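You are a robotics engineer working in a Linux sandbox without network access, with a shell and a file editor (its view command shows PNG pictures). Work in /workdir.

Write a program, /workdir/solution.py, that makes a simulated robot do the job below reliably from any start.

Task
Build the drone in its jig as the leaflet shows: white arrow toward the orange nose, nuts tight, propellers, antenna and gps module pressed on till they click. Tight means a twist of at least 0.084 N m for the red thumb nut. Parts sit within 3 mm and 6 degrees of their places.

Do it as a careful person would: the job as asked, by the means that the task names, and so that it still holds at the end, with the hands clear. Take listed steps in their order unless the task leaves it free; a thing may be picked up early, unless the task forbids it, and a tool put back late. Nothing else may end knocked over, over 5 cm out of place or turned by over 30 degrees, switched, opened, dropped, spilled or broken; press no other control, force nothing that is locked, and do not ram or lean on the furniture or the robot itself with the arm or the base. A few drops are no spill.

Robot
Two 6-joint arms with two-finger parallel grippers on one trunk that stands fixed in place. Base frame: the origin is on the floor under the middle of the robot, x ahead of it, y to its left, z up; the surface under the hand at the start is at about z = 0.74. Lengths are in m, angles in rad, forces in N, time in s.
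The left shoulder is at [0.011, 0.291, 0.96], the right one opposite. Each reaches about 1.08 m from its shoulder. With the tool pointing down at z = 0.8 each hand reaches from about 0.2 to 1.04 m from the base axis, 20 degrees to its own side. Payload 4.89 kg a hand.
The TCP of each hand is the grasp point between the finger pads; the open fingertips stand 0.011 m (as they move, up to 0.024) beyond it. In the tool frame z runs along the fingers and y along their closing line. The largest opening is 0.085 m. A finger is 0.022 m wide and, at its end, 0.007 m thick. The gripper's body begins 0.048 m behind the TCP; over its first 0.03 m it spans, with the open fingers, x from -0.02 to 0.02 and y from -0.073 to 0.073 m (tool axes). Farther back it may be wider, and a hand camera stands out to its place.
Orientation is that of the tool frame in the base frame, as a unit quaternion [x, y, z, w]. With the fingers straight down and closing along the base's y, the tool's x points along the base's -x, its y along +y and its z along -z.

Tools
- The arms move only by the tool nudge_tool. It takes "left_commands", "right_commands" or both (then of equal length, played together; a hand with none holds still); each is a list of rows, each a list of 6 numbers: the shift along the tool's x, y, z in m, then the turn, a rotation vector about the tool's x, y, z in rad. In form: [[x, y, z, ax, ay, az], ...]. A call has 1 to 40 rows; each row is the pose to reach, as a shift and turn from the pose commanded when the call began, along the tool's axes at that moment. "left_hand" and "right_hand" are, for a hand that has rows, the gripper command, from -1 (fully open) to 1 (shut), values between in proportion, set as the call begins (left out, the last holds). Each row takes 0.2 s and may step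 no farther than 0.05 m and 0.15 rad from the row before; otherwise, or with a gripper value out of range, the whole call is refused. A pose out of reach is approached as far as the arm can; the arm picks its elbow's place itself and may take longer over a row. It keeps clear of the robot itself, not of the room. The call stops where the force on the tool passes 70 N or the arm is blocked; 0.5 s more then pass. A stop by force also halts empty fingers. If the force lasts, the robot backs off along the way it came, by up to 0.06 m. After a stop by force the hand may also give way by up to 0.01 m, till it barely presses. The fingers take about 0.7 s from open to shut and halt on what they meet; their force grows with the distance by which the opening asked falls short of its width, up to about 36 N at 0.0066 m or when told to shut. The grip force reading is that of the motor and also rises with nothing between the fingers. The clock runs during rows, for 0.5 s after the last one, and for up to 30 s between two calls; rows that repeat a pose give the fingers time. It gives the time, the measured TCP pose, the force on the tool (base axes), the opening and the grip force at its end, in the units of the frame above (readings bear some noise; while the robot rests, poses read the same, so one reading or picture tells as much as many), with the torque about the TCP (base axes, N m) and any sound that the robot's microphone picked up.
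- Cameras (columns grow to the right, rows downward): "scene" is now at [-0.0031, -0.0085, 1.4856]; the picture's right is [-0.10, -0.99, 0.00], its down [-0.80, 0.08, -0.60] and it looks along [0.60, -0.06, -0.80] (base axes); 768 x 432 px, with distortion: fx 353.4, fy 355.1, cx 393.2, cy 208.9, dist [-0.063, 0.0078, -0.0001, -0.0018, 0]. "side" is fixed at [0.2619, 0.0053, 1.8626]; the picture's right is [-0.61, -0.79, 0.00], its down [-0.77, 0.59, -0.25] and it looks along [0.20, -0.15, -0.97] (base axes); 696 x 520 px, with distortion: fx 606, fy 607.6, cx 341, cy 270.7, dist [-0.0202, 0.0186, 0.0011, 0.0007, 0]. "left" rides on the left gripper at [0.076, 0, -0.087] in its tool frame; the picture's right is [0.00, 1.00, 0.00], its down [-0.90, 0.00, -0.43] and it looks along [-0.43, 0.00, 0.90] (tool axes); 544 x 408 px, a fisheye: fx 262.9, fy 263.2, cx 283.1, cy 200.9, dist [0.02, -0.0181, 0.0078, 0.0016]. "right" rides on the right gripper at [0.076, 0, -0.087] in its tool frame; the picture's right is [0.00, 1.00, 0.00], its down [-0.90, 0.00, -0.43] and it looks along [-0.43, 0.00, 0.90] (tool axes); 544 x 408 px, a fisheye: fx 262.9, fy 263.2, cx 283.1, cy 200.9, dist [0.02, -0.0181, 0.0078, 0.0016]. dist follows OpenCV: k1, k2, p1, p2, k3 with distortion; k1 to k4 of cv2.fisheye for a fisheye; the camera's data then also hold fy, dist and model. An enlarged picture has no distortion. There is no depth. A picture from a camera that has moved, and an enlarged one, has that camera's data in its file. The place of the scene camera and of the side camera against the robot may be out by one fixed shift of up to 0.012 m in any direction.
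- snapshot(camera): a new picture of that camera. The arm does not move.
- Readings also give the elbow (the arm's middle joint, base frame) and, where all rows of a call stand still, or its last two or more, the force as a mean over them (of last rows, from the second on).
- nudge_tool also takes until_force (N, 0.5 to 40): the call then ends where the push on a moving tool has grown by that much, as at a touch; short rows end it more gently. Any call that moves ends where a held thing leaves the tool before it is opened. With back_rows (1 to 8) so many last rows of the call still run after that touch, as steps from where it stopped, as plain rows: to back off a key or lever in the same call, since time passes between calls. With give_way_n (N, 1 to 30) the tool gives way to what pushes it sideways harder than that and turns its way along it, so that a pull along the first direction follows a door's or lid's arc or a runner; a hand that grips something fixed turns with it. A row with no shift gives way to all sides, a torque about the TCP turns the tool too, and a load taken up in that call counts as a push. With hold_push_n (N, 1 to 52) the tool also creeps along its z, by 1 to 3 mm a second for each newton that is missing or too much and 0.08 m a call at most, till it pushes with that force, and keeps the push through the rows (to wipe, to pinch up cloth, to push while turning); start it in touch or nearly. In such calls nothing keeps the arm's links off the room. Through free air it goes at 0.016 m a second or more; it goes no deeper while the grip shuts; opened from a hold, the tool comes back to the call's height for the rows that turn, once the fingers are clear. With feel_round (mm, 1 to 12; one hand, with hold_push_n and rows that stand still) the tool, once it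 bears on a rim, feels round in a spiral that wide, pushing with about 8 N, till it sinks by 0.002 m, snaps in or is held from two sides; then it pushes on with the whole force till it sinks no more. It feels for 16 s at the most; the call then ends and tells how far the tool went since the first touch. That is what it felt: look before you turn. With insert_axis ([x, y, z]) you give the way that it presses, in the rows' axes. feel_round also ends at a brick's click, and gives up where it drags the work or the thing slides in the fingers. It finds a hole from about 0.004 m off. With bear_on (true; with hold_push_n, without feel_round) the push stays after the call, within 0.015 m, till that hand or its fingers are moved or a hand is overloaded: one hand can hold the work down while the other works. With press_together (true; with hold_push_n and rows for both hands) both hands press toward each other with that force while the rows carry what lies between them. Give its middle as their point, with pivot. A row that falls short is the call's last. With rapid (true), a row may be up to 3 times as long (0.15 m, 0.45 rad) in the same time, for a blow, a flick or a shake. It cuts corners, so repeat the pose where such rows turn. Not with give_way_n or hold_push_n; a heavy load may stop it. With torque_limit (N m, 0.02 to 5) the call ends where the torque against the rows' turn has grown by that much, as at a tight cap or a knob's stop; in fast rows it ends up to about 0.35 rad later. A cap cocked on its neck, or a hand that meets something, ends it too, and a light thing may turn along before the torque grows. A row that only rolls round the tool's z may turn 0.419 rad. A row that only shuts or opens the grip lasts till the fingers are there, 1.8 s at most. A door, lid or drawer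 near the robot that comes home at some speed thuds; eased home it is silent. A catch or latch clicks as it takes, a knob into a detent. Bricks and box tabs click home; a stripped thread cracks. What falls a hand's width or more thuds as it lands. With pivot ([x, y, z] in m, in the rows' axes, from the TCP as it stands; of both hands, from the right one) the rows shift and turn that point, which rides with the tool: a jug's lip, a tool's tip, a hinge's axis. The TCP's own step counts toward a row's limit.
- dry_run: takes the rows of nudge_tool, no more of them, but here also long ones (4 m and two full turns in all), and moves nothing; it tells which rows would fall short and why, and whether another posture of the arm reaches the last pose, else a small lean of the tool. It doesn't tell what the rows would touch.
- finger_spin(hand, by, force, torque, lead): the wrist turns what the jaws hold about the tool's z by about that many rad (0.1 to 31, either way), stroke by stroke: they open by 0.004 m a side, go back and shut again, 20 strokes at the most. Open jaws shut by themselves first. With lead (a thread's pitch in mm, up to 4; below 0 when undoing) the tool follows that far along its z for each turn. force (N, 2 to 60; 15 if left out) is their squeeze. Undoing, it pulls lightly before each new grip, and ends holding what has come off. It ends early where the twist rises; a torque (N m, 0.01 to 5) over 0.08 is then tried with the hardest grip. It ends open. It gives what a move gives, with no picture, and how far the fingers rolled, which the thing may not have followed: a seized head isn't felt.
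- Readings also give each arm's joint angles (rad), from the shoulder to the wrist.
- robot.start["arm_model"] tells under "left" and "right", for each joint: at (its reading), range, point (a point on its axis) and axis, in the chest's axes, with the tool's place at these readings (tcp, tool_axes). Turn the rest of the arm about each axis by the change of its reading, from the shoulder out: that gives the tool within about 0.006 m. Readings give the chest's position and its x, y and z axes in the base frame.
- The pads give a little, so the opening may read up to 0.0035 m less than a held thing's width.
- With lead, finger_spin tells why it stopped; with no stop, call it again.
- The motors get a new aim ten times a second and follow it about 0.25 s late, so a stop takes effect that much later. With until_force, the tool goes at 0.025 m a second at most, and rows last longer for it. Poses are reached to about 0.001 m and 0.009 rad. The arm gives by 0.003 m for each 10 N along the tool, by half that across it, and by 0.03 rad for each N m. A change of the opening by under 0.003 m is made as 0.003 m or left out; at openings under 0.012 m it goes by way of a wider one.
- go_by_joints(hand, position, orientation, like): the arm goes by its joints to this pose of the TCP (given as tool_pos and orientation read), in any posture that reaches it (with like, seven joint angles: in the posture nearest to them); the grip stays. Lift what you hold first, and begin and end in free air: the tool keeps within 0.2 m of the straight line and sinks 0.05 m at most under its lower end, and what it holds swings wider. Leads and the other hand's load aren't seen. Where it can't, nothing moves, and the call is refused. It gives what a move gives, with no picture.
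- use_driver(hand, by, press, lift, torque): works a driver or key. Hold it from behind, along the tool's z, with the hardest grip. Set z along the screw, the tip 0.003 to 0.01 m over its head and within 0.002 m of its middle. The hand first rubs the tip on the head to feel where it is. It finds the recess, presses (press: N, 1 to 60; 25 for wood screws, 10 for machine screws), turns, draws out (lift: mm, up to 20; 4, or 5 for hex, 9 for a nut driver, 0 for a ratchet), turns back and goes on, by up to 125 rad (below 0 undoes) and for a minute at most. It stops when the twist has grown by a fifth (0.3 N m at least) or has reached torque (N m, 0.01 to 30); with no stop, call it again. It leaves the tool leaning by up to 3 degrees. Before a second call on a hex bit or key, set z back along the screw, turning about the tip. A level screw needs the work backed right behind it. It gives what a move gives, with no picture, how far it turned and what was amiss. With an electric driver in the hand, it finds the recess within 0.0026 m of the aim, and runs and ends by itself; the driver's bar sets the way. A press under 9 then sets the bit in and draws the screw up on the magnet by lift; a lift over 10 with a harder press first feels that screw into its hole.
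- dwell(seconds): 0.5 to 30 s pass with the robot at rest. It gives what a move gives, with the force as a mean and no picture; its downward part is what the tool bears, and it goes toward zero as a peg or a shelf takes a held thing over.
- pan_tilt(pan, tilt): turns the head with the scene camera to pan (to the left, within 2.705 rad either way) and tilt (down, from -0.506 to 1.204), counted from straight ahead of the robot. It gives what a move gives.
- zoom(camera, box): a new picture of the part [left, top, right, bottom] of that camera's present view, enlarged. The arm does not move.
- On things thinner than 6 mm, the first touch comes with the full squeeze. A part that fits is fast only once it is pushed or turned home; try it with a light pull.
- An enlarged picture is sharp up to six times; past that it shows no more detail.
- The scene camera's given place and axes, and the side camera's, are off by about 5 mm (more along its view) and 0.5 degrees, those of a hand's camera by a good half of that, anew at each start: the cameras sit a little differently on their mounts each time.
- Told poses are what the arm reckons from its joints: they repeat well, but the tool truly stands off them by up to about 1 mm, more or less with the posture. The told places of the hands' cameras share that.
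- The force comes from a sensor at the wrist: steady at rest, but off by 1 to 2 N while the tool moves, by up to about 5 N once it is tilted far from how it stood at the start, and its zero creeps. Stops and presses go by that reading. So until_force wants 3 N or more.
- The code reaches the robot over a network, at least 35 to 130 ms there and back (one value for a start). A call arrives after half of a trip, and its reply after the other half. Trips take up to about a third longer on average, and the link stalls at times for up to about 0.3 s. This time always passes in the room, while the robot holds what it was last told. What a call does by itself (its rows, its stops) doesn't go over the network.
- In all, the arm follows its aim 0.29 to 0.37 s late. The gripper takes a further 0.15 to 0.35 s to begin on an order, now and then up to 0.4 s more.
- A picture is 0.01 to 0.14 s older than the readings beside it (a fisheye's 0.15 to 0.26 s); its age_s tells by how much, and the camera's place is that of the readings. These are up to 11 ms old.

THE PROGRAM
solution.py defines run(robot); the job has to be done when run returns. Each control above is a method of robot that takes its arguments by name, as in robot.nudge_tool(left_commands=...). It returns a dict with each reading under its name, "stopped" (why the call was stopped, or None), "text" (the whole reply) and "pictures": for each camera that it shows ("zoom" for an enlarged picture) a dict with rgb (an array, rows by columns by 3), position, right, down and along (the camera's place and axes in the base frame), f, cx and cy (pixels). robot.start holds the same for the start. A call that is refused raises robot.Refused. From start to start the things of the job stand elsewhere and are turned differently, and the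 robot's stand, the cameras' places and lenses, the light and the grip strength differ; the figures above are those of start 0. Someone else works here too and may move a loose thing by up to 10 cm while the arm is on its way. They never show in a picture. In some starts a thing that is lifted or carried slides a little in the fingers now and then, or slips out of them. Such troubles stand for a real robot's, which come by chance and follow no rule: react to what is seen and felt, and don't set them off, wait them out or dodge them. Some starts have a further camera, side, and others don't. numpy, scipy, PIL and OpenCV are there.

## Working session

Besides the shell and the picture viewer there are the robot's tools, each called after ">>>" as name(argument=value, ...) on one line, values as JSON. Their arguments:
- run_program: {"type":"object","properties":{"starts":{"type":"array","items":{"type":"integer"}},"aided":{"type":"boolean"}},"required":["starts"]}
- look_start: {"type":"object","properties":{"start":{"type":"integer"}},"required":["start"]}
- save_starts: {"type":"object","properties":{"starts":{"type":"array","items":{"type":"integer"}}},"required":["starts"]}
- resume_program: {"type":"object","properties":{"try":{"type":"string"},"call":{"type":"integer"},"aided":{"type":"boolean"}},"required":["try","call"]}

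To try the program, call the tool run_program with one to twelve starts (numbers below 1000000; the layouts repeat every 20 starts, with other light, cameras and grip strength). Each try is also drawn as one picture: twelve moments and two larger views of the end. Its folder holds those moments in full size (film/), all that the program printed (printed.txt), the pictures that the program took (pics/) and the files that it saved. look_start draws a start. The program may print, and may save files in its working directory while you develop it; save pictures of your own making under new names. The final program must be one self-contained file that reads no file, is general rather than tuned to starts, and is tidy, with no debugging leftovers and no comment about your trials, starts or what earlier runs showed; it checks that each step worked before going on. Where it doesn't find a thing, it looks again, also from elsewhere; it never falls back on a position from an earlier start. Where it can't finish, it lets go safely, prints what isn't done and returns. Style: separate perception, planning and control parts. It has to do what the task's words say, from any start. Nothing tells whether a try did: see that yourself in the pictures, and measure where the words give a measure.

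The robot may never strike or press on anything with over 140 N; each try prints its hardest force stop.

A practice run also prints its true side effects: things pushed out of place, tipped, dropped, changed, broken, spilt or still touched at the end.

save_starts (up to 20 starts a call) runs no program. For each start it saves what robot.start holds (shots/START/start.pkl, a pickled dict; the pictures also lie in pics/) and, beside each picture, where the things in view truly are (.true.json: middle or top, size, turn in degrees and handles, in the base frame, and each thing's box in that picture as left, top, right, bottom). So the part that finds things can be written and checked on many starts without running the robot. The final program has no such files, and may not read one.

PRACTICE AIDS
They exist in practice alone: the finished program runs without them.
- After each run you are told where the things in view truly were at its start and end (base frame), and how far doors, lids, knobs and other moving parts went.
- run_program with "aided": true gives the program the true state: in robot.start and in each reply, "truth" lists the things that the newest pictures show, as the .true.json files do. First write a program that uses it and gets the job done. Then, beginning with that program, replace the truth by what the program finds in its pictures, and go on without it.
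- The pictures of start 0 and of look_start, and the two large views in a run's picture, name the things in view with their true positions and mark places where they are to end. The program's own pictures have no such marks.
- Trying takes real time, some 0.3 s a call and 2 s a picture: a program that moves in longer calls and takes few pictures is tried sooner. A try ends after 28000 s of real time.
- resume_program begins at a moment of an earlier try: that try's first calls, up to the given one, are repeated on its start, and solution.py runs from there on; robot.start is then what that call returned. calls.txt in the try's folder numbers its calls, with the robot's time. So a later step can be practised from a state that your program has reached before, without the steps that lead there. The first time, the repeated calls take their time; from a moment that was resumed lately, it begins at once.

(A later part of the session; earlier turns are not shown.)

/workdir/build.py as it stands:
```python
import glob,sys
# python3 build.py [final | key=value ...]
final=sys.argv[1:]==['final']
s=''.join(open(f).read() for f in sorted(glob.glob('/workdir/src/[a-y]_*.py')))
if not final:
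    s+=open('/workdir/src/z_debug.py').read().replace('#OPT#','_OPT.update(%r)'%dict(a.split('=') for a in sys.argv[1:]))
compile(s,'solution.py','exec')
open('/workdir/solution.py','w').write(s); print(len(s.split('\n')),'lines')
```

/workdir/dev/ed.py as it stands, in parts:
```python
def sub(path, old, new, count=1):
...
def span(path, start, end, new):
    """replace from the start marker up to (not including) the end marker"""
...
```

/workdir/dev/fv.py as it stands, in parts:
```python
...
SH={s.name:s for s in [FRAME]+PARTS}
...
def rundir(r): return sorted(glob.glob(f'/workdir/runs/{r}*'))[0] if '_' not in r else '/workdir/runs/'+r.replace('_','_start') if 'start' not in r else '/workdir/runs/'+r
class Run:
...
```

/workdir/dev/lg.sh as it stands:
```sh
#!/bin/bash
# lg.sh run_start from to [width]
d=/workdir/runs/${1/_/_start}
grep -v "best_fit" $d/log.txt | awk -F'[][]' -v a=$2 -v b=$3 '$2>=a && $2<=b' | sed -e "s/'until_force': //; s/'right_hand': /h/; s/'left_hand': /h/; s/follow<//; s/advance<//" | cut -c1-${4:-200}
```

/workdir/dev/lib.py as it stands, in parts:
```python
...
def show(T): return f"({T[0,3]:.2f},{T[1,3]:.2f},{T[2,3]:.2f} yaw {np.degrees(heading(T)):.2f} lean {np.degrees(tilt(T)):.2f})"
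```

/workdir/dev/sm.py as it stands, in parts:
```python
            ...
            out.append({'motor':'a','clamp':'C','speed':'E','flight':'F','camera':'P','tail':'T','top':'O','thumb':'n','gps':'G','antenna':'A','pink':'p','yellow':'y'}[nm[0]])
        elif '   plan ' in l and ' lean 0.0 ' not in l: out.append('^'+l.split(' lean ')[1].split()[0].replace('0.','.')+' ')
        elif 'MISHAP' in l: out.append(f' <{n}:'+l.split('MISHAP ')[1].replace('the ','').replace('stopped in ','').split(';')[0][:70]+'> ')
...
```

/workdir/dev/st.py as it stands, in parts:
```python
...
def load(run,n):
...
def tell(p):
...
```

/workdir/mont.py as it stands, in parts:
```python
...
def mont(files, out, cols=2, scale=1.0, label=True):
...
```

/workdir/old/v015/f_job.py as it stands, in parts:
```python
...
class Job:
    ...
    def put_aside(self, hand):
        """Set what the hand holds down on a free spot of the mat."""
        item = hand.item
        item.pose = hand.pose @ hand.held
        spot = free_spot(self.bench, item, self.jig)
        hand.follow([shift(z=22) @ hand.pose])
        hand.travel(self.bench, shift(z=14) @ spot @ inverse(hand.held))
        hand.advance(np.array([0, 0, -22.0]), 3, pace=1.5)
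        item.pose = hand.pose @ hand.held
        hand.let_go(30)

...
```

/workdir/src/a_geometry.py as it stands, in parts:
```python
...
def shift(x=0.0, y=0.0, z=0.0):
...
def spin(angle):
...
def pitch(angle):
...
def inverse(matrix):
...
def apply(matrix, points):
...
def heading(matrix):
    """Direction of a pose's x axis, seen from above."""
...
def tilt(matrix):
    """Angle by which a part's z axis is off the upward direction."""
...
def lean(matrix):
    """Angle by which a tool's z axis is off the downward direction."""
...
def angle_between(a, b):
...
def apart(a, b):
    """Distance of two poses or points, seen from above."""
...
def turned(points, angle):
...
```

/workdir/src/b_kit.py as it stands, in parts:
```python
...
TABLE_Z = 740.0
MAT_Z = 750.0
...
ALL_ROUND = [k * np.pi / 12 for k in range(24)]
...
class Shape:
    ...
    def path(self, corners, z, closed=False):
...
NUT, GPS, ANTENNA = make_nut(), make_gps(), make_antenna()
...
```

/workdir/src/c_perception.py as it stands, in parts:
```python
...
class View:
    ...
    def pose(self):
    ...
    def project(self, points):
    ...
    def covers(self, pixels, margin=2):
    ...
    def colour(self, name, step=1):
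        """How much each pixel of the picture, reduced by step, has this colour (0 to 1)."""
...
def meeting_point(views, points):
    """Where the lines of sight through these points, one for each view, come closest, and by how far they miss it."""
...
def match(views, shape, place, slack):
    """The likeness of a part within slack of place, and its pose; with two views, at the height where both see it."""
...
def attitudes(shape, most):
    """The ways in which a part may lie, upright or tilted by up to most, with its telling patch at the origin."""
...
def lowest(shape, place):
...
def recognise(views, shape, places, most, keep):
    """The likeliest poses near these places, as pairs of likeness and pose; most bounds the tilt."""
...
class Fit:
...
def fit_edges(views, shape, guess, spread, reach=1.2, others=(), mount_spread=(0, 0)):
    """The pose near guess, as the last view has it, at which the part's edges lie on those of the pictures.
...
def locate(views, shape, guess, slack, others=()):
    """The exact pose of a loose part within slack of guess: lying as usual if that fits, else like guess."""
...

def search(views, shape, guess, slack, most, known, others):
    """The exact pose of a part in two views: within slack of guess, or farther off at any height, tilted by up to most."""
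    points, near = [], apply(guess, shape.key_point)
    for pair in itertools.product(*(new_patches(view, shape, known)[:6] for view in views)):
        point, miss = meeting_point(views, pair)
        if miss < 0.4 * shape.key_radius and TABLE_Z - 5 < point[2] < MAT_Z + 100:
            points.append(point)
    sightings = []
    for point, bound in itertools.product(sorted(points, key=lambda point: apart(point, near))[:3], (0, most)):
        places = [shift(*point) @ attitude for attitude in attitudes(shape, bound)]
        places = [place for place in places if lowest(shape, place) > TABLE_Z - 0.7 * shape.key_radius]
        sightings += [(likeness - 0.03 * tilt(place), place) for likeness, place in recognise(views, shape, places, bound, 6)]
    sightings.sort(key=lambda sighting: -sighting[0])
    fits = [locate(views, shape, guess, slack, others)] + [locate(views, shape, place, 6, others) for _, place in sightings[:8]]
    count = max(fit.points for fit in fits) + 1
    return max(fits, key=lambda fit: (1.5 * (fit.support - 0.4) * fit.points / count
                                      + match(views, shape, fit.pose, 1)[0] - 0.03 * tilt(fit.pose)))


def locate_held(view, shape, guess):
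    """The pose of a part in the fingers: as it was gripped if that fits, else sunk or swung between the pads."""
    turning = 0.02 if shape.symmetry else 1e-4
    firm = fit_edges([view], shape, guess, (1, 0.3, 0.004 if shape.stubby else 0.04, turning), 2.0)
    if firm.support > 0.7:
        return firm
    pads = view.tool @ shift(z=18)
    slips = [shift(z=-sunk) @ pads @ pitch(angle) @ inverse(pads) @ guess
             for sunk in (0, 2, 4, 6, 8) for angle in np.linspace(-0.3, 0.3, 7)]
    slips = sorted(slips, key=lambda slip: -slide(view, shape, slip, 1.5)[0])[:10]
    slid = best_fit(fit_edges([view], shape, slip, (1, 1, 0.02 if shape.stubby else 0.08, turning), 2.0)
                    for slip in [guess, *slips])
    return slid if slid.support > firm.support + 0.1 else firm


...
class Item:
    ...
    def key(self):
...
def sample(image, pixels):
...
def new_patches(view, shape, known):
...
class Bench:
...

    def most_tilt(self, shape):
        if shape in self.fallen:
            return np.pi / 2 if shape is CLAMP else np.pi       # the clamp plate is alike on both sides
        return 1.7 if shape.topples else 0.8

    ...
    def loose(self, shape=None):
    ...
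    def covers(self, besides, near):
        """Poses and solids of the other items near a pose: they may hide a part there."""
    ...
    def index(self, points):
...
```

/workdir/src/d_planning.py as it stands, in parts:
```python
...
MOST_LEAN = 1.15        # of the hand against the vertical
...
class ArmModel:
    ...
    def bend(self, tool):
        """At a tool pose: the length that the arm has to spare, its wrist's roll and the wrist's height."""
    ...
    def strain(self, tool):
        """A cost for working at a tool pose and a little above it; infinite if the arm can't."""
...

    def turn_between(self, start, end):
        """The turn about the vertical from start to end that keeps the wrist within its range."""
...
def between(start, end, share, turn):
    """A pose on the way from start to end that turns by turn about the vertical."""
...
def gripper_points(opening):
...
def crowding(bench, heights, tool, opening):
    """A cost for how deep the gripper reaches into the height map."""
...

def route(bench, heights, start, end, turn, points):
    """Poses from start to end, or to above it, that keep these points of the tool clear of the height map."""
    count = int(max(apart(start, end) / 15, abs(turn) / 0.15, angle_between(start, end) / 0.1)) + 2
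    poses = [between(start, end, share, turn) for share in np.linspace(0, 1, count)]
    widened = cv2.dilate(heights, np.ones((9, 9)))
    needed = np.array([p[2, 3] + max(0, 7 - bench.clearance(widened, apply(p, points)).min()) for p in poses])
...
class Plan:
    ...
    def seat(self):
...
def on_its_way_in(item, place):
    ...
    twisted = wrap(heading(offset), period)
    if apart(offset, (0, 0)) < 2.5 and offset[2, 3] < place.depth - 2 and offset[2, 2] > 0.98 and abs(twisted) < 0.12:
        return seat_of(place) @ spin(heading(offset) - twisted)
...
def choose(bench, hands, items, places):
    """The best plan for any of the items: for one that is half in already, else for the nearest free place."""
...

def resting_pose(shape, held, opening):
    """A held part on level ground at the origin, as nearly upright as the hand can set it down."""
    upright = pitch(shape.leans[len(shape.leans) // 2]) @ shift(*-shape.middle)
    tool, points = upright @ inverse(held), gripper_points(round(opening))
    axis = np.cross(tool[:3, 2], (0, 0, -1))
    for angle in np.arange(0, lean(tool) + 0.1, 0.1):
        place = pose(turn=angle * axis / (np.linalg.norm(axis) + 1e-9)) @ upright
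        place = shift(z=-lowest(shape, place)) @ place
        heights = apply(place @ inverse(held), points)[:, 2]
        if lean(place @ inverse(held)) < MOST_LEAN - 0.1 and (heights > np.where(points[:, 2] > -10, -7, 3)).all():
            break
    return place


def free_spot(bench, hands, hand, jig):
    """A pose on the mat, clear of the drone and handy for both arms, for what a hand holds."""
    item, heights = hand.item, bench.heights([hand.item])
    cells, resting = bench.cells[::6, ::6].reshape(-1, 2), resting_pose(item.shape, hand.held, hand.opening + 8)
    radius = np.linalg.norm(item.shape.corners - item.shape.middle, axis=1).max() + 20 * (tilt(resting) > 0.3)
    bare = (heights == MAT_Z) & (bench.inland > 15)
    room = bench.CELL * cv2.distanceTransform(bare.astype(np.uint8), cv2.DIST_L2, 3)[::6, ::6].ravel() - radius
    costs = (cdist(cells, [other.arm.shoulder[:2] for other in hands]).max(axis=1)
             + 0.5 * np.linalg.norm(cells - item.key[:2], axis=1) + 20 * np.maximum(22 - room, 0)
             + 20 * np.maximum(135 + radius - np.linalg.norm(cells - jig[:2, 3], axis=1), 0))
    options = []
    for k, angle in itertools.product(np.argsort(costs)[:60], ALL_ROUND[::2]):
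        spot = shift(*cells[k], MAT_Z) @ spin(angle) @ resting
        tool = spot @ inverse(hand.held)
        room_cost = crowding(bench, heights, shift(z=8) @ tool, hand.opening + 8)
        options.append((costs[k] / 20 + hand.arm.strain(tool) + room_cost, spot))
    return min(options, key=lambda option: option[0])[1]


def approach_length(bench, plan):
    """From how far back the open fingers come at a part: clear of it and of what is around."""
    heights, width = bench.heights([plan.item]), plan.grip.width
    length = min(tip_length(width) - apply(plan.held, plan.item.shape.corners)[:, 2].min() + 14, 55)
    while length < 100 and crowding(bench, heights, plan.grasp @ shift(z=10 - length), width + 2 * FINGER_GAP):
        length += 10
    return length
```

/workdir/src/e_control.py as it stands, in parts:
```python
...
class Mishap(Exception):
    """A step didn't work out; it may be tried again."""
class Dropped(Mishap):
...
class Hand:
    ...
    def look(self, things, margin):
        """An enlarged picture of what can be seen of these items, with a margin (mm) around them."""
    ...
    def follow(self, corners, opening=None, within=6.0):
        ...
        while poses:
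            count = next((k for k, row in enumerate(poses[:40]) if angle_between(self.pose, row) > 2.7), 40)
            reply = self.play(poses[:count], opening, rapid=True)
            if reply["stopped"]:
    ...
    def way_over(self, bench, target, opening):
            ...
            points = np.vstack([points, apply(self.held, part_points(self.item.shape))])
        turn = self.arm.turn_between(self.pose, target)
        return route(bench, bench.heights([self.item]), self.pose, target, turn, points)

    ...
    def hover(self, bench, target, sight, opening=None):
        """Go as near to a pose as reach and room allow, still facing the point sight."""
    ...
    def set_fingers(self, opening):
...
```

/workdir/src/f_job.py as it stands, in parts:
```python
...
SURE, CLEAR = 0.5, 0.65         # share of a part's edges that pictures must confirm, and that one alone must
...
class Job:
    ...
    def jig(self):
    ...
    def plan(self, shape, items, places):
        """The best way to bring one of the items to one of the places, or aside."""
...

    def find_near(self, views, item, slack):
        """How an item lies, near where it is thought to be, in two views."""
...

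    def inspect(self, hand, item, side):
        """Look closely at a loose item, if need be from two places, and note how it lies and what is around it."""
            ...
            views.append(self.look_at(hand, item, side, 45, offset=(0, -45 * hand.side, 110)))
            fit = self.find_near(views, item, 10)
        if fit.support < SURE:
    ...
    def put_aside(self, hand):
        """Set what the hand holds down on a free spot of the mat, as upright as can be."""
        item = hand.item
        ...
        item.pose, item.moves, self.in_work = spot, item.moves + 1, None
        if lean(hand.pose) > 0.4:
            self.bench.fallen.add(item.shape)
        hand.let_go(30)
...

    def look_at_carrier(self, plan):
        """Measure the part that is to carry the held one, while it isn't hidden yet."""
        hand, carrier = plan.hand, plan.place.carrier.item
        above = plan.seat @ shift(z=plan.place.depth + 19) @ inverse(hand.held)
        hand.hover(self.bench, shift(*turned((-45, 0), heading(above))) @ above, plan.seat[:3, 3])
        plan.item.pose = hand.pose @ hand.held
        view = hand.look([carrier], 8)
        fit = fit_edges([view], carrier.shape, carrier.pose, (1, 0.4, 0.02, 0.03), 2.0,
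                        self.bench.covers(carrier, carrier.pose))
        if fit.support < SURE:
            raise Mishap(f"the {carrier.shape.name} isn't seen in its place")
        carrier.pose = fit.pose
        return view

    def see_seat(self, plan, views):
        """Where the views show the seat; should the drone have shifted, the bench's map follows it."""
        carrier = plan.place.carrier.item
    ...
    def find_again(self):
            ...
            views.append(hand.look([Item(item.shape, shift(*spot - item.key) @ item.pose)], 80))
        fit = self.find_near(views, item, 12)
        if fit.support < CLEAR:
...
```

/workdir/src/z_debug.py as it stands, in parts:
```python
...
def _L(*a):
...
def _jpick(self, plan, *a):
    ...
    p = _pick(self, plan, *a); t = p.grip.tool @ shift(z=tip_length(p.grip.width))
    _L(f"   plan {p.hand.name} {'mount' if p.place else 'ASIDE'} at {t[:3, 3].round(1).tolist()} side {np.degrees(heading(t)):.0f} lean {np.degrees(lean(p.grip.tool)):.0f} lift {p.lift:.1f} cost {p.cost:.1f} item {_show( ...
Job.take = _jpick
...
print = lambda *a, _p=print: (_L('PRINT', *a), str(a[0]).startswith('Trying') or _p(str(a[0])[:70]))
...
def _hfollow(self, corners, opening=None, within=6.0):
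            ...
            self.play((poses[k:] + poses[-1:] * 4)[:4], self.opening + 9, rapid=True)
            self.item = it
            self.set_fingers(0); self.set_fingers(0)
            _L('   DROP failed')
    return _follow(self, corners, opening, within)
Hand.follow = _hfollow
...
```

View /tmp/a.png

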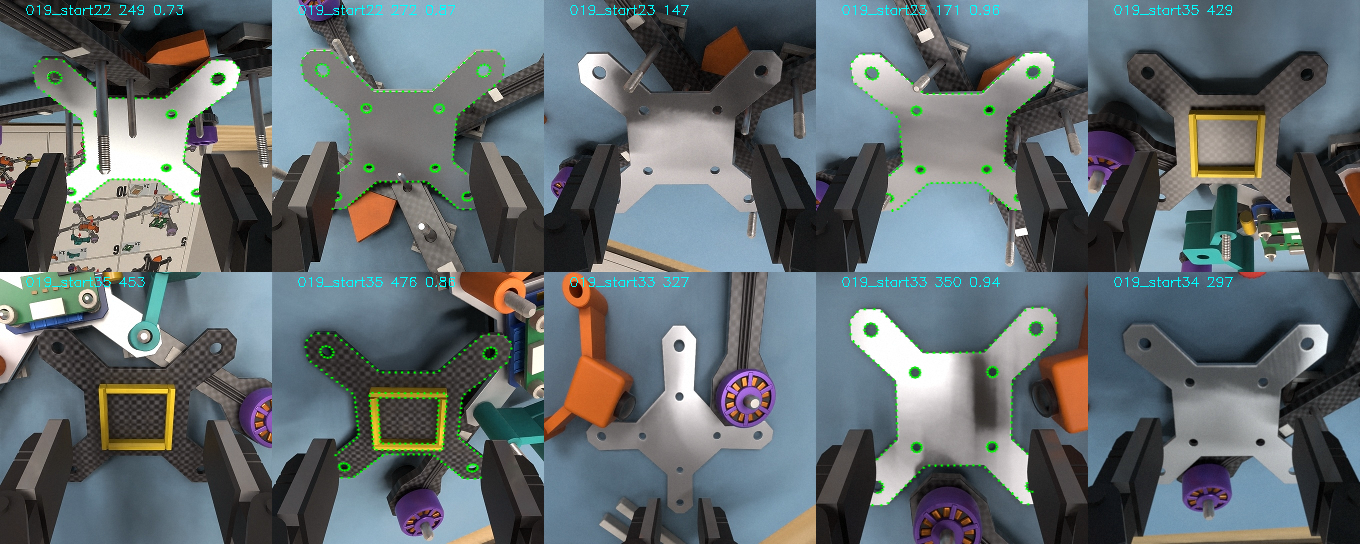

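```bash
cd /workdir/dev && ./lg.sh 017_10 96 205 150 | grep "===\|plan\|MISHAP\|take r.*{6}\|set_fingers<take" | head -30; ./lg.sh 017_3 110 156 150 | grep "===\|plan\|MISHAP\|take r.*{6}\|set_fingers<take" | head -14;  ./lg.sh 019_33 364 378 150 | grep "===\|plan\|MISHAP\|take r.*{6}\|set_fingers<take" | head -14; K=0.5 C=5 python3 fv.py 017_10 101 104 117 017_3 116 119
```

```text
[98] === clamp plate right at (810.4,-251.2,759.0 y0.0 l0.0) cost 3.9 cpu 14 real 553
[105] t167 r take r2 {6} -> (808.8,-250.8,780.3 y179.4 l0.6) F[0.2, -0.2, 0.5] w56.0 
[106] t169 r set_fingers<take r1 {h1.0} -> (809.0,-250.6,784.6 y179.4 l0.4) F[0.1, -1.6, 9.2] w0.0 
[107] t172 r set_fingers<take r1 {h-0.311} -> (809.0,-250.9,784.5 y179.4 l0.4) F[0.3, -0.3, 0.5] w56.0 
[107] MISHAP the fingers missed the clamp plate
[115] === clamp plate right at (809.6,-231.1,759.0 y1.4 l0.0) cost 4.0 cpu 18 real 626
[120] MISHAP the clamp plate has moved
[128] === clamp plate right at (824.1,-207.1,759.0 y1.4 l0.0) cost 4.7 cpu 26 real 676
[135] t214 r take r2 {6} -> (827.0,-203.0,776.6 y-90.5 l6.9) F[-0.7, -0.6, -0.1] w56.0 
[136] t216 r set_fingers<take r1 {h1.0} -> (827.0,-202.9,780.4 y-90.5 l6.8) F[-3.0, 1.6, 7.5] w0.0 
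[137] t218 r set_fingers<take r1 {h-0.311} -> (827.0,-203.0,780.3 y-90.5 l6.9) F[-0.3, -0.2, 0.1] w55.6 
[137] MISHAP the fingers missed the clamp plate
[145] === clamp plate right at (836.2,-207.5,759.0 y-1.4 l0.0) cost 4.8 cpu 31 real 757
[152] t241 r take r2 {6} -> (838.1,-204.0,776.1 y-92.1 l6.7) F[-0.2, 0.0, 0.6] w56.4 
[153] t243 r set_fingers<take r1 {h1.0} -> (838.7,-203.3,780.4 y-92.2 l6.7) F[0.0, 0.4, 2.3] w0.0 STOP row 1 (right hand): the held thing left the too
[154] t245 r set_fingers<take r1 {h-0.311} -> (838.6,-203.3,780.4 y-92.2 l6.8) F[-0.1, 0.2, 0.5] w56.4 
[154] MISHAP the fingers missed the clamp plate
[162] === clamp plate right at (855.4,-200.9,759.1 y-4.5 l16.9) cost 6.6 cpu 36 real 852
[169] t267 r take r2 {6} -> (865.8,-207.1,774.6 y174.2 l15.4) F[-0.9, 0.6, 3.8] w56.4 
[170] t269 r set_fingers<take r1 {h1.0} -> (867.0,-207.4,777.0 y174.2 l15.1) F[0.6, 0.5, 8.0] w0.0 
[171] t271 r set_fingers<take r1 {h-0.311} -> (867.0,-207.5,777.4 y174.2 l15.0) F[-1.3, 0.4, -0.2] w55.2 
[171] MISHAP the fingers missed the clamp plate
[179] === clamp plate right at (854.0,-203.4,759.0 y77.9 l0.0) cost 4.8 cpu 40 real 947
[186] t293 r take r2 {6} -> (865.7,-203.4,773.7 y173.8 l13.9) F[-1.0, 0.2, 0.0] w56.4 
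[187] t295 r set_fingers<take r1 {h1.0} -> (866.7,-204.0,776.8 y173.7 l13.3) F[0.5, 0.5, 6.3] w0.0 
[188] t297 r set_fingers<take r1 {h-0.311} -> (866.7,-203.8,776.4 y173.7 l13.3) F[-1.2, 0.8, -0.6] w56.0 
[188] MISHAP the fingers missed the clamp plate
[196] === clamp plate right at (854.9,-190.2,759.0 y0.0 l0.0) cost 4.4 cpu 46 real 1048
[203] t320 r take r2 {6} -> (865.9,-195.8,772.1 y172.6 l10.6) F[-1.2, 0.1, 0.0] w56.0 
[204] t322 r set_fingers<take r1 {h1.0} -> (866.0,-195.9,772.4 y172.7 l10.6) F[-1.0, 0.0, -0.2] w46.0 
[114] === clamp plate right at (810.3,-252.1,759.0 y0.0 l0.0) cost 3.4 cpu 19 real 643
[120] t195 r take r2 {6} -> (809.9,-251.5,780.4 y179.5 l0.4) F[-0.2, -0.3, 0.3] w55.5 
[121] t197 r set_fingers<take r1 {h1.0} -> (810.9,-253.5,792.4 y179.8 l1.1) F[-4.3, -7.7, 22.5] w22.8 
[122] t199 r set_fingers<take r1 {h-0.311} -> (811.2,-252.0,798.9 y180.0 l2.4) F[-0.7, 0.4, -0.3] w56.4 
[122] MISHAP the fingers missed the clamp plate
[130] === clamp plate right at (811.9,-247.9,759.0 y0.0 l0.0) cost 7.2 cpu 26 real 722
[137] t224 r take r2 {6} -> (811.4,-246.4,780.9 y179.7 l0.5) F[-0.3, -0.3, 0.3] w56.4 
[138] t226 r set_fingers<take r1 {h1.0} -> (811.2,-247.3,784.9 y179.7 l0.5) F[-1.6, -1.2, 8.4] w0.0 
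[139] t229 r set_fingers<take r1 {h-0.311} -> (811.3,-247.5,784.6 y179.7 l0.5) F[-0.3, -0.2, 0.0] w55.5 
[139] MISHAP the fingers missed the clamp plate
[147] === clamp plate right at (811.3,-227.7,759.0 y2.9 l0.0) cost 4.4 cpu 30 real 788
[154] t250 r take r2 {6} -> (811.3,-224.7,777.7 y179.7 l10.3) F[-0.6, -0.9, 0.4] w56.4 
[155] t252 r set_fingers<take r1 {h1.0} -> (811.3,-224.6,777.8 y179.6 l10.3) F[-0.2, -0.7, 0.7] w46.0 
[155]    plan right mount at [0.0, 0.0, -3.0] side 180 lean 0.0 lift 3.5 cost 2.9 item (811.2,-227.3,756.5 y-0.1 l10.0)
[365] === clamp plate right at (719.3,-232.2,748.6 y-0.7 l0.2) cost 37.5 cpu 240 real 1361
[374] t725 r take r3 {6} -> (720.0,-228.3,771.0 y89.0 l8.8) F[-0.1, -0.6, 5.6] w52.4 
[376] t728 r set_fingers<take r1 {h1.0} -> (720.1,-228.3,772.5 y89.0 l8.7) F[-0.3, -0.9, 3.2] w45.9 
[377]    plan right mount at [0.0, 0.0, -4.5] side 180 lean 9 lift 3.6 cost 33.5 item (719.8,-231.8,749.1 y-90.7 l0.0)
```

View /tmp/a.png

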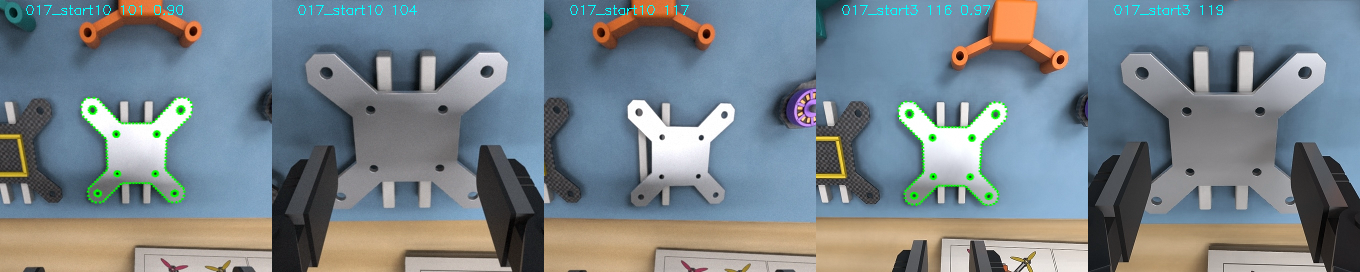

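```bash
cd /workdir/dev && cat ed.py && cat > e3.py <<'EOF'
from ed import *
# perception: search takes the bench and rejects poses that reach into the ground
span('c','def search(','def locate_held(','''def search(views, bench, item, slack):
    """The exact pose of an item in two views: within slack of where it was, or farther off and lying in any way."""
    shape, points, sightings = item.shape, [], []
    known, others = [other for other in bench.items if other is not item], bench.covers(item, item.pose)
    for pair in itertools.product(*(new_patches(view, shape, known)[:6] for view in views)):
        point, miss = meeting_point(views, pair)
        if miss < 0.4 * shape.key_radius and TABLE_Z - 5 < point[2] < MAT_Z + 100:
            points.append(point)
    for point in sorted(points, key=lambda point: apart(point, item.key))[:3]:
        for most in (0, bench.most_tilt(shape)):
            places = [shift(*point) @ attitude for attitude in attitudes(shape, most)]
            places = [place for place in places if bench.sunk(shape, place) < 3 + 0.7 * shape.key_radius]
            sightings += recognise(views, shape, places, most, 6)
    sightings.sort(key=lambda sighting: 0.03 * tilt(sighting[1]) - sighting[0])
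    fits = [locate(views, shape, place, 6, others) for _, place in sightings[:8]]
    fits.append(locate(views, shape, item.pose, slack, others))
    count = max(fit.points for fit in fits) + 1

    def merit(fit):
        return (1.5 * (fit.support - 0.4) * fit.points / count + match(views, shape, fit.pose, 1)[0]
                - 0.03 * tilt(fit.pose) - 0.03 * max(0, bench.sunk(shape, fit.pose) - 3))

    return max((fit for fit in fits if bench.sunk(shape, fit.pose) < 15), key=merit, default=Fit(item.pose, 0.0))


''')
sub('c','''    def most_tilt(self, shape):''','''    def sunk(self, shape, place):
        """How deep a part at this pose would reach into the mat or the table."""
        corners = apply(place, shape.corners)
        return (np.where(sample(self.inland, self.index(corners)) > 8, MAT_Z, TABLE_Z) - corners[:, 2]).max()

    def most_tilt(self, shape):''')
span('f','    def find_near(','    def inspect(','')
sub('f','fit = self.find_near(views, item, 10)','fit = search(views, self.bench, item, 10)')
sub('f','fit = self.find_near(views, item, 12)','fit = search(views, self.bench, item, 12)')
# planning
sub('d','''    def turn_between(self, start, end):''','''    def drawn_in(self, tool):
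        """A tool pose, shifted toward the shoulder as far as it takes to reach it."""
        inward = (self.shoulder - tool[:3, 3]) * (1, 1, 0) / apart(self.shoulder, tool)
        return shift(*inward * 1.2 * max(0, 14 - self.bend(tool)[0])) @ tool

    def turn_between(self, start, end):''')
sub('d','''def route(bench, heights, start, end, turn, points):
    """Poses from start to end, or to above it, that keep these points of the tool clear of the height map."""
    count = int(max(apart(start, end) / 15, abs(turn) / 0.15, angle_between(start, end) / 0.1)) + 2
    poses = [between(start, end, share, turn) for share in np.linspace(0, 1, count)]
''','''def route(bench, heights, arm, start, end, points):
    """Poses from start to end, or to above it, that keep these points of the tool clear of the height map."""
    turn = arm.turn_between(start, end)
    count = int(max(apart(start, end) / 15, abs(turn) / 0.15, angle_between(start, end) / 0.1)) + 2
    poses = [start, *(arm.drawn_in(between(start, end, share, turn)) for share in np.linspace(0, 1, count)[1:-1]), end]
''')
sub('e','''        turn = self.arm.turn_between(self.pose, target)
        return route(bench, bench.heights([self.item]), self.pose, target, turn, points)''','''        return route(bench, bench.heights([self.item]), self.arm, self.pose, target, points)''')
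sub('d','''    if apart(offset, (0, 0)) < 2.5 and offset[2, 3] < place.depth - 2 and offset[2, 2] > 0.98 and abs(twisted) < 0.12:''',
'''    if apart(offset, (0, 0)) < 2.5 and -4 < offset[2, 3] < place.depth - 2 and tilt(offset) < 0.2 and abs(twisted) < 0.12:''')
span('d','def resting_pose(','def approach_length(','''def resting_pose(shape, held, opening):
    """A held part on level ground at the origin, as close to its way of resting as the hand can set it down."""
    points = apply(inverse(held), gripper_points(round(opening)))
    tips = gripper_points(round(opening))[:, 2] > -10
    rests = [pitch(shape.leans[len(shape.leans) // 2])]
    if shape is ANTENNA:        # it can't stand on its plug
        rests = [pitch(np.pi / 2) @ spin(angle) for angle in ALL_ROUND]
    rest = max(rests, key=lambda turn: apply(turn, points[~tips])[:, 2].min()) @ shift(*-shape.middle)
    tool = rest @ inverse(held)
    axis = np.cross(tool[:3, 2], (0, 0, -1))
    for angle in np.arange(0, lean(tool) + 0.1, 0.1):
        place = pose(turn=angle * axis / (np.linalg.norm(axis) + 1e-9)) @ rest
        place = shift(z=-lowest(shape, place)) @ place
        if lean(place @ inverse(held)) < MOST_LEAN - 0.1 and (apply(place, points)[:, 2] > np.where(tips, -7, 3)).all():
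            break
    return place


def free_spot(bench, hands, hand, jig):
    """A pose on the mat, clear of the drone and handy for both arms, for what a hand holds."""
    item, heights = hand.item, bench.heights([hand.item])
    cells, resting = bench.cells[::6, ::6].reshape(-1, 2), resting_pose(item.shape, hand.held, hand.opening + 8)
    radius = np.linalg.norm(item.shape.corners - item.shape.middle, axis=1).max() + 20 * (tilt(resting) > 0.3)
    bare = (heights == MAT_Z) & (bench.inland > 15)
    room = bench.CELL * cv2.distanceTransform(bare.astype(np.uint8), cv2.DIST_L2, 3)[::6, ::6].ravel() - radius
    costs = (cdist(cells, [other.arm.shoulder[:2] for other in hands]).max(axis=1)
             + 0.5 * np.linalg.norm(cells - item.key[:2], axis=1) + 20 * np.maximum(22 - room, 0)
             + 20 * np.maximum(135 + radius - np.linalg.norm(cells - jig[:2, 3], axis=1), 0))
    options = []
    for k, angle in itertools.product(np.argsort(costs), ALL_ROUND[::2]):
        spot = shift(*cells[k], MAT_Z) @ spin(angle) @ resting
        tool = spot @ inverse(hand.held)
        if (strain := hand.arm.strain(tool)) < np.inf:
            room_cost = crowding(bench, heights, shift(z=8) @ tool, hand.opening + 8)
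            options.append((costs[k] / 20 + strain + room_cost, spot))
        if len(options) == 500:
            break
    return min(options, key=lambda option: option[0], default=(0, item.pose))[1]


''')
sub('e','''            count = next((k for k, row in enumerate(poses[:40]) if angle_between(self.pose, row) > 2.7), 40)
''','''            count = next((k for k, row in enumerate(poses[:40]) if k and angle_between(self.pose, row) > 2.7), 40)
''')
# job
span('f','    def look_at_carrier(','    def see_seat(','''    def look_at_carrier(self, plan):
        """Measure the part that is to carry the held one, from where the hand doesn't hide it."""
        hand, carrier = plan.hand, plan.place.carrier.item
        above = plan.seat @ shift(z=plan.place.depth + 19) @ inverse(hand.held)
        for offset in ((-45, 0), (-20, 60), (-110, 0), (-20, -60)):
            hand.hover(self.bench, shift(*turned(offset, heading(above))) @ above, plan.seat[:3, 3])
            plan.item.pose = hand.pose @ hand.held
            view = hand.look([carrier], 8)
            fit = fit_edges([view], carrier.shape, carrier.pose, (1, 0.4, 0.02, 0.03), 2.0,
                            self.bench.covers(carrier, carrier.pose))
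            if fit.support > SURE:
                carrier.pose = fit.pose
                return view
        raise Mishap(f"the {carrier.shape.name} isn't seen in its place")

''')
sub('f','''        """Set what the hand holds down on a free spot of the mat, as upright as can be."""''','''        """Set what the hand holds down on a free spot of the mat."""''')
sub('f','''        if lean(hand.pose) > 0.4:
''','''        if lean(hand.pose) > 0.4 or tilt(spot) > 0.4:
''')
sub('z','''            self.item = it
            self.set_fingers(0); self.set_fingers(0)
            _L('   DROP failed')
''','''            it.pose = self.pose @ self.held
            raise Dropped(it)
''')
sub('z','''    _L(f"   plan {p.hand.name}''','''    _L(f"   plan {p.hand.name}''')
EOF
python3 e3.py && cd .. && sed -i "s/elif '   plan ' in l and ' lean 0.0 ' not in l:/elif '   plan ' in l and ' lean 0 ' not in l and ' lean 0.0 ' not in l:/" dev/sm.py && python3 build.py && cat > dev/c5.py <<'EOF'
from st import *
def states(run): return sorted(int(os.path.basename(p)[:-4]) for p in glob.glob(rundir(run)+'/state/*.pkl'))
def two(run,n):
    R=Run(run); ns=sorted({f['n'] for f in R.fits if len(f['views'])==2 and 'locate' in f['who'] and 'carrier' not in f['who']}); n=min(ns,key=lambda k:abs(k-n))
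    fs=[f for f in R.fits if f['n']==n and len(f['views'])==2]
    f=max(fs,key=lambda f:f['support']); sh=SH[f['shape']]; views=[R.view(k) for k in f['views']]
    j,hands=load(run,max(k for k in states(run) if k<=n)); b=j['bench']; b.fallen.add(sh)
    it=min(b.loose(sh),key=lambda i:apart(i.pose,f['pose'])); 
    if apart(it.pose,f['pose'])>80: it.pose=fs[0]['guess']
    t0=time.time(); r=search(views,b,it,10)
    print(run,n,sh.name,'old',show(f['pose']),round(f['support'],2),'new',show(r.pose),round(r.support,2),r.points,f'{time.time()-t0:.1f}s')
    return j,hands,it,r
if __name__=='__main__':
  for a in sys.argv[1:]:
    run,n=a.split(':'); j,hands,it,r=two(run,int(n)); b=j['bench']; it.pose=r.pose; b.failed_grips=[]
    places=[p for ps in j['steps'] for p in ps if p.shape is it.shape and p.item is None]
    p=choose(b,hands,[it],places)
    if p:
        h=p.hand; h.item,h.held,h.opening=it,p.held,p.grip.width
        t0=time.time(); s=None if p.place else free_spot(b,hands,h,b.items[0].pose)
        print('      ',tell(p),'' if p.place else show(s)+f' toollean {np.degrees(lean(s@inverse(p.held))):.0f} {time.time()-t0:.1f}s')
EOF
cd dev; python3 c5.py 019_23:571 019_23:582 019_23:623 019_23:637 019_33:612 019_33:740 019_33:770 019_36:470 018_20:653 019_34:362 019_33:124 019_27:160
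```

```text
def sub(path, old, new, count=1):
    path='/workdir/src/'+dict(a='a_geometry',b='b_kit',c='c_perception',d='d_planning',e='e_control',f='f_job',z='z_debug')[path]+'.py'
    s=open(path).read()
    assert s.count(old)>=1, (path, old[:70])
    assert count!=1 or s.count(old)==1, ('many', path, old[:70])
    open(path,'w').write(s.replace(old,new))
def span(path, start, end, new):
    """replace from the start marker up to (not including) the end marker"""
    path='/workdir/src/'+dict(a='a_geometry',b='b_kit',c='c_perception',d='d_planning',e='e_control',f='f_job',z='z_debug')[path]+'.py'
    s=open(path).read(); assert s.count(start)==1, (s.count(start), start); a=s.index(start); b=s.index(end,a) if end else len(s)
    open(path,'w').write(s[:a]+new+s[b:])
2221 lines
019_23 571 antenna old (772.23,-88.16,701.39 yaw -150.06 lean 7.30) 0.72 new (747.04,-101.02,816.26 yaw -149.77 lean 157.69) 0.63 111 1.4s
       r aside tips [0.0, 8.8, 55.4] w15.8 lean 143 toollean 41 lift 0.0 gripcost 67.0 cost 131.2 (651.32,-244.00,770.85 yaw 90.00 lean 101.46) toollean 42 0.1s
019_23 583 antenna old (774.47,-94.33,702.13 yaw -149.73 lean 8.83) 0.62 new (727.26,-105.98,763.20 yaw -45.00 lean 84.27) 0.0 0 1.1s
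       r mount tips [0.0, 0.0, 51.1] w15.8 lean 32 toollean 53 lift 0.0 gripcost 5.0 cost 33.9 
019_23 624 antenna old (749.44,-67.51,859.30 yaw -179.99 lean 177.35) 0.97 new (744.28,-67.84,744.81 yaw 134.89 lean 2.75) 0.83 187 1.2s
       r mount tips [0.0, 0.0, 49.0] w15.8 lean 0 toollean 3 lift 0.0 gripcost 0.0 cost 1.9 
019_23 638 antenna old (593.81,-219.65,817.42 yaw -120.06 lean 179.77) 0.95 new (580.81,-230.78,815.32 yaw -150.64 lean 158.91) 0.64 102 0.8s
       r aside tips [3.5, -0.9, 58.7] w15.8 lean 115 toollean 44 lift 0.0 gripcost 46.0 cost 146.1 (652.00,-244.00,757.83 yaw -90.00 lean 90.00) toollean 25 0.1s
019_33 612 antenna old (686.68,-196.70,787.87 yaw -151.99 lean 119.54) 0.77 new (686.71,-196.65,787.72 yaw -135.24 lean 120.02) 0.72 213 1.2s
       l mount tips [0.0, 0.0, 52.4] w15.8 lean 57 toollean 65 lift 6.0 gripcost 9.0 cost 71.7 
019_33 741 antenna old (700.96,-119.87,859.44 yaw -179.68 lean 176.33) 0.98 new (693.63,-118.85,745.34 yaw -149.83 lean 3.66) 0.89 188 1.2s
       r mount tips [0.0, 0.0, 49.0] w15.8 lean 0 toollean 4 lift 0.0 gripcost 0.0 cost 1.3 
019_33 771 antenna old (700.75,-120.11,858.44 yaw -164.92 lean 176.62) 0.98 new (700.74,-120.10,858.28 yaw -164.92 lean 176.69) 0.96 164 1.2s
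       r aside tips [-1.8, -6.7, 51.4] w15.8 lean 115 toollean 64 lift 0.0 gripcost 50.0 cost 116.6 (647.00,114.56,757.83 yaw -150.00 lean 90.00) toollean 25 0.1s
019_36 470 antenna old (431.51,-200.11,816.73 yaw -179.79 lean 179.76) 0.99 new (431.49,-200.09,816.58 yaw -179.80 lean 179.71) 0.95 146 0.9s
       r aside tips [-2.7, -1.6, 59.5] w15.8 lean 129 toollean 51 lift 3.0 gripcost 54.5 cost 122.0 (552.00,-192.00,757.83 yaw -90.00 lean 90.00) toollean 39 0.1s
018_20 653 antenna old (692.89,-168.14,757.01 yaw -6.72 lean 92.20) 0.81 new (613.24,-248.40,741.87 yaw 45.65 lean 72.17) 0.67 213 1.4s
       r mount tips [0.0, 0.0, 52.4] w15.8 lean 57 toollean 20 lift 0.0 gripcost 9.0 cost 15.9 
019_34 362 clamp plate old (830.12,-28.55,764.47 yaw -1.11 lean 15.33) 0.88 new (830.14,-28.52,764.39 yaw -89.06 lean 15.44) 0.87 456 2.1s
       r mount tips [0.0, 0.0, -4.5] w45.7 lean 0 toollean 15 lift 1.5 gripcost 0.0 cost 17.5 
019_33 124 motor arm old (685.70,-51.77,757.59 yaw 46.48 lean 96.03) 0.71 new (685.64,-51.79,757.53 yaw 46.51 lean 96.03) 0.7 512 4.2s
       r aside tips [62.4, -3.4, 15.8] w23.4 lean 57 toollean 39 lift 1.5 gripcost 12.0 cost 31.5 (718.84,153.72,755.30 yaw -150.00 lean 8.02) toollean 58 0.1s
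019_27 160 motor arm old (848.42,29.45,759.65 yaw -60.90 lean 103.81) 0.69 new (848.75,30.07,761.86 yaw -61.30 lean 103.48) 0.7 509 7.2s
       l aside tips [62.4, 0.3, 24.4] w23.4 lean 115 toollean 14 lift 0.0 gripcost 50.0 cost 102.2 (819.29,307.29,759.34 yaw -171.53 lean 58.16) toollean 57 0.1s
```

```bash
cd /workdir/dev && cat > c6.py <<'EOF'
from c5 import *
ims=[]
for run,n in (('019_23',571),('019_23',638),('019_23',624),('019_33',741),('018_20',653)):
    R=Run(run); fs=[f for f in R.fits if f['n']==n and len(f['views'])==2]; views=[R.view(k) for k in fs[0]['views']]
    f=max(fs,key=lambda f:f['support']); key=apply(f['pose'],ANTENNA.key_point)
    res=[]
    for a in attitudes(ANTENNA,0)+attitudes(ANTENNA,np.pi):
        l,p=match(views,ANTENNA,shift(*key)@a,5.6); res.append((round(l,2),round(np.degrees(tilt(p))),round(np.degrees(np.arctan2(p[1,2],p[0,2])))))
    res.sort(reverse=True); print(run,n,res[:7],[r for r in res if r[1] in(0,180)])
    for v in views:
        px=v.project(key)[0]; x,y=px.astype(int); 
        crop=lambda im: cv2.getRectSubPix(im,(220,220),(float(x),float(y)))
        m=np.dstack([v.colour('grey'),v.colour('tan'),v.colour('red')]); ims+= [np.vstack([crop(v.rgb[...,::-1].copy()),crop((m*255).astype(np.uint8))])]
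mont(ims,'/tmp/a.png',5,label=False)
EOF
python3 c6.py
```

```text
019_23 571 [(np.float64(0.79), 23, -150), (np.float64(0.77), 23, -165), (np.float64(0.73), 23, -135), (np.float64(0.72), 23, 180), (np.float64(0.7), 0, 0), (np.float64(0.64), 23, -120), (np.float64(0.63), 158, 30)] [(np.float64(0.7), 0, 0), (np.float64(0.61), 180, 15), (np.float64(0.61), 180, 0)]
019_23 638 [(np.float64(0.7), 23, -135), (np.float64(0.7), 23, -150), (np.float64(0.7), 23, -165), (np.float64(0.67), 0, 0), (np.float64(0.66), 23, -120), (np.float64(0.64), 23, 180), (np.float64(0.62), 180, 15)] [(np.float64(0.67), 0, 0), (np.float64(0.62), 180, 15), (np.float64(0.61), 180, 0)]
019_23 624 [(np.float64(0.8), 0, 0), (np.float64(0.74), 23, 135), (np.float64(0.71), 23, 150), (np.float64(0.71), 23, 120), (np.float64(0.69), 23, 165), (np.float64(0.68), 180, 15), (np.float64(0.68), 180, 0)] [(np.float64(0.8), 0, 0), (np.float64(0.68), 180, 15), (np.float64(0.68), 180, 0)]
019_33 741 [(np.float64(0.73), 23, -75), (np.float64(0.72), 0, 0), (np.float64(0.7), 23, -60), (np.float64(0.69), 23, -45), (np.float64(0.69), 23, -90), (np.float64(0.67), 23, -105), (np.float64(0.66), 180, 15)] [(np.float64(0.72), 0, 0), (np.float64(0.66), 180, 15), (np.float64(0.66), 180, 0)]
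018_20 653 [(np.float64(0.82), 23, 75), (np.float64(0.81), 90, 45), (np.float64(0.81), 45, 60), (np.float64(0.78), 68, 45), (np.float64(0.72), 23, 60), (np.float64(0.71), 45, -135), (np.float64(0.7), 23, 180)] [(np.float64(0.6), 0, 0), (np.float64(0.43), 180, 15), (np.float64(0.41), 180, 0)]
```

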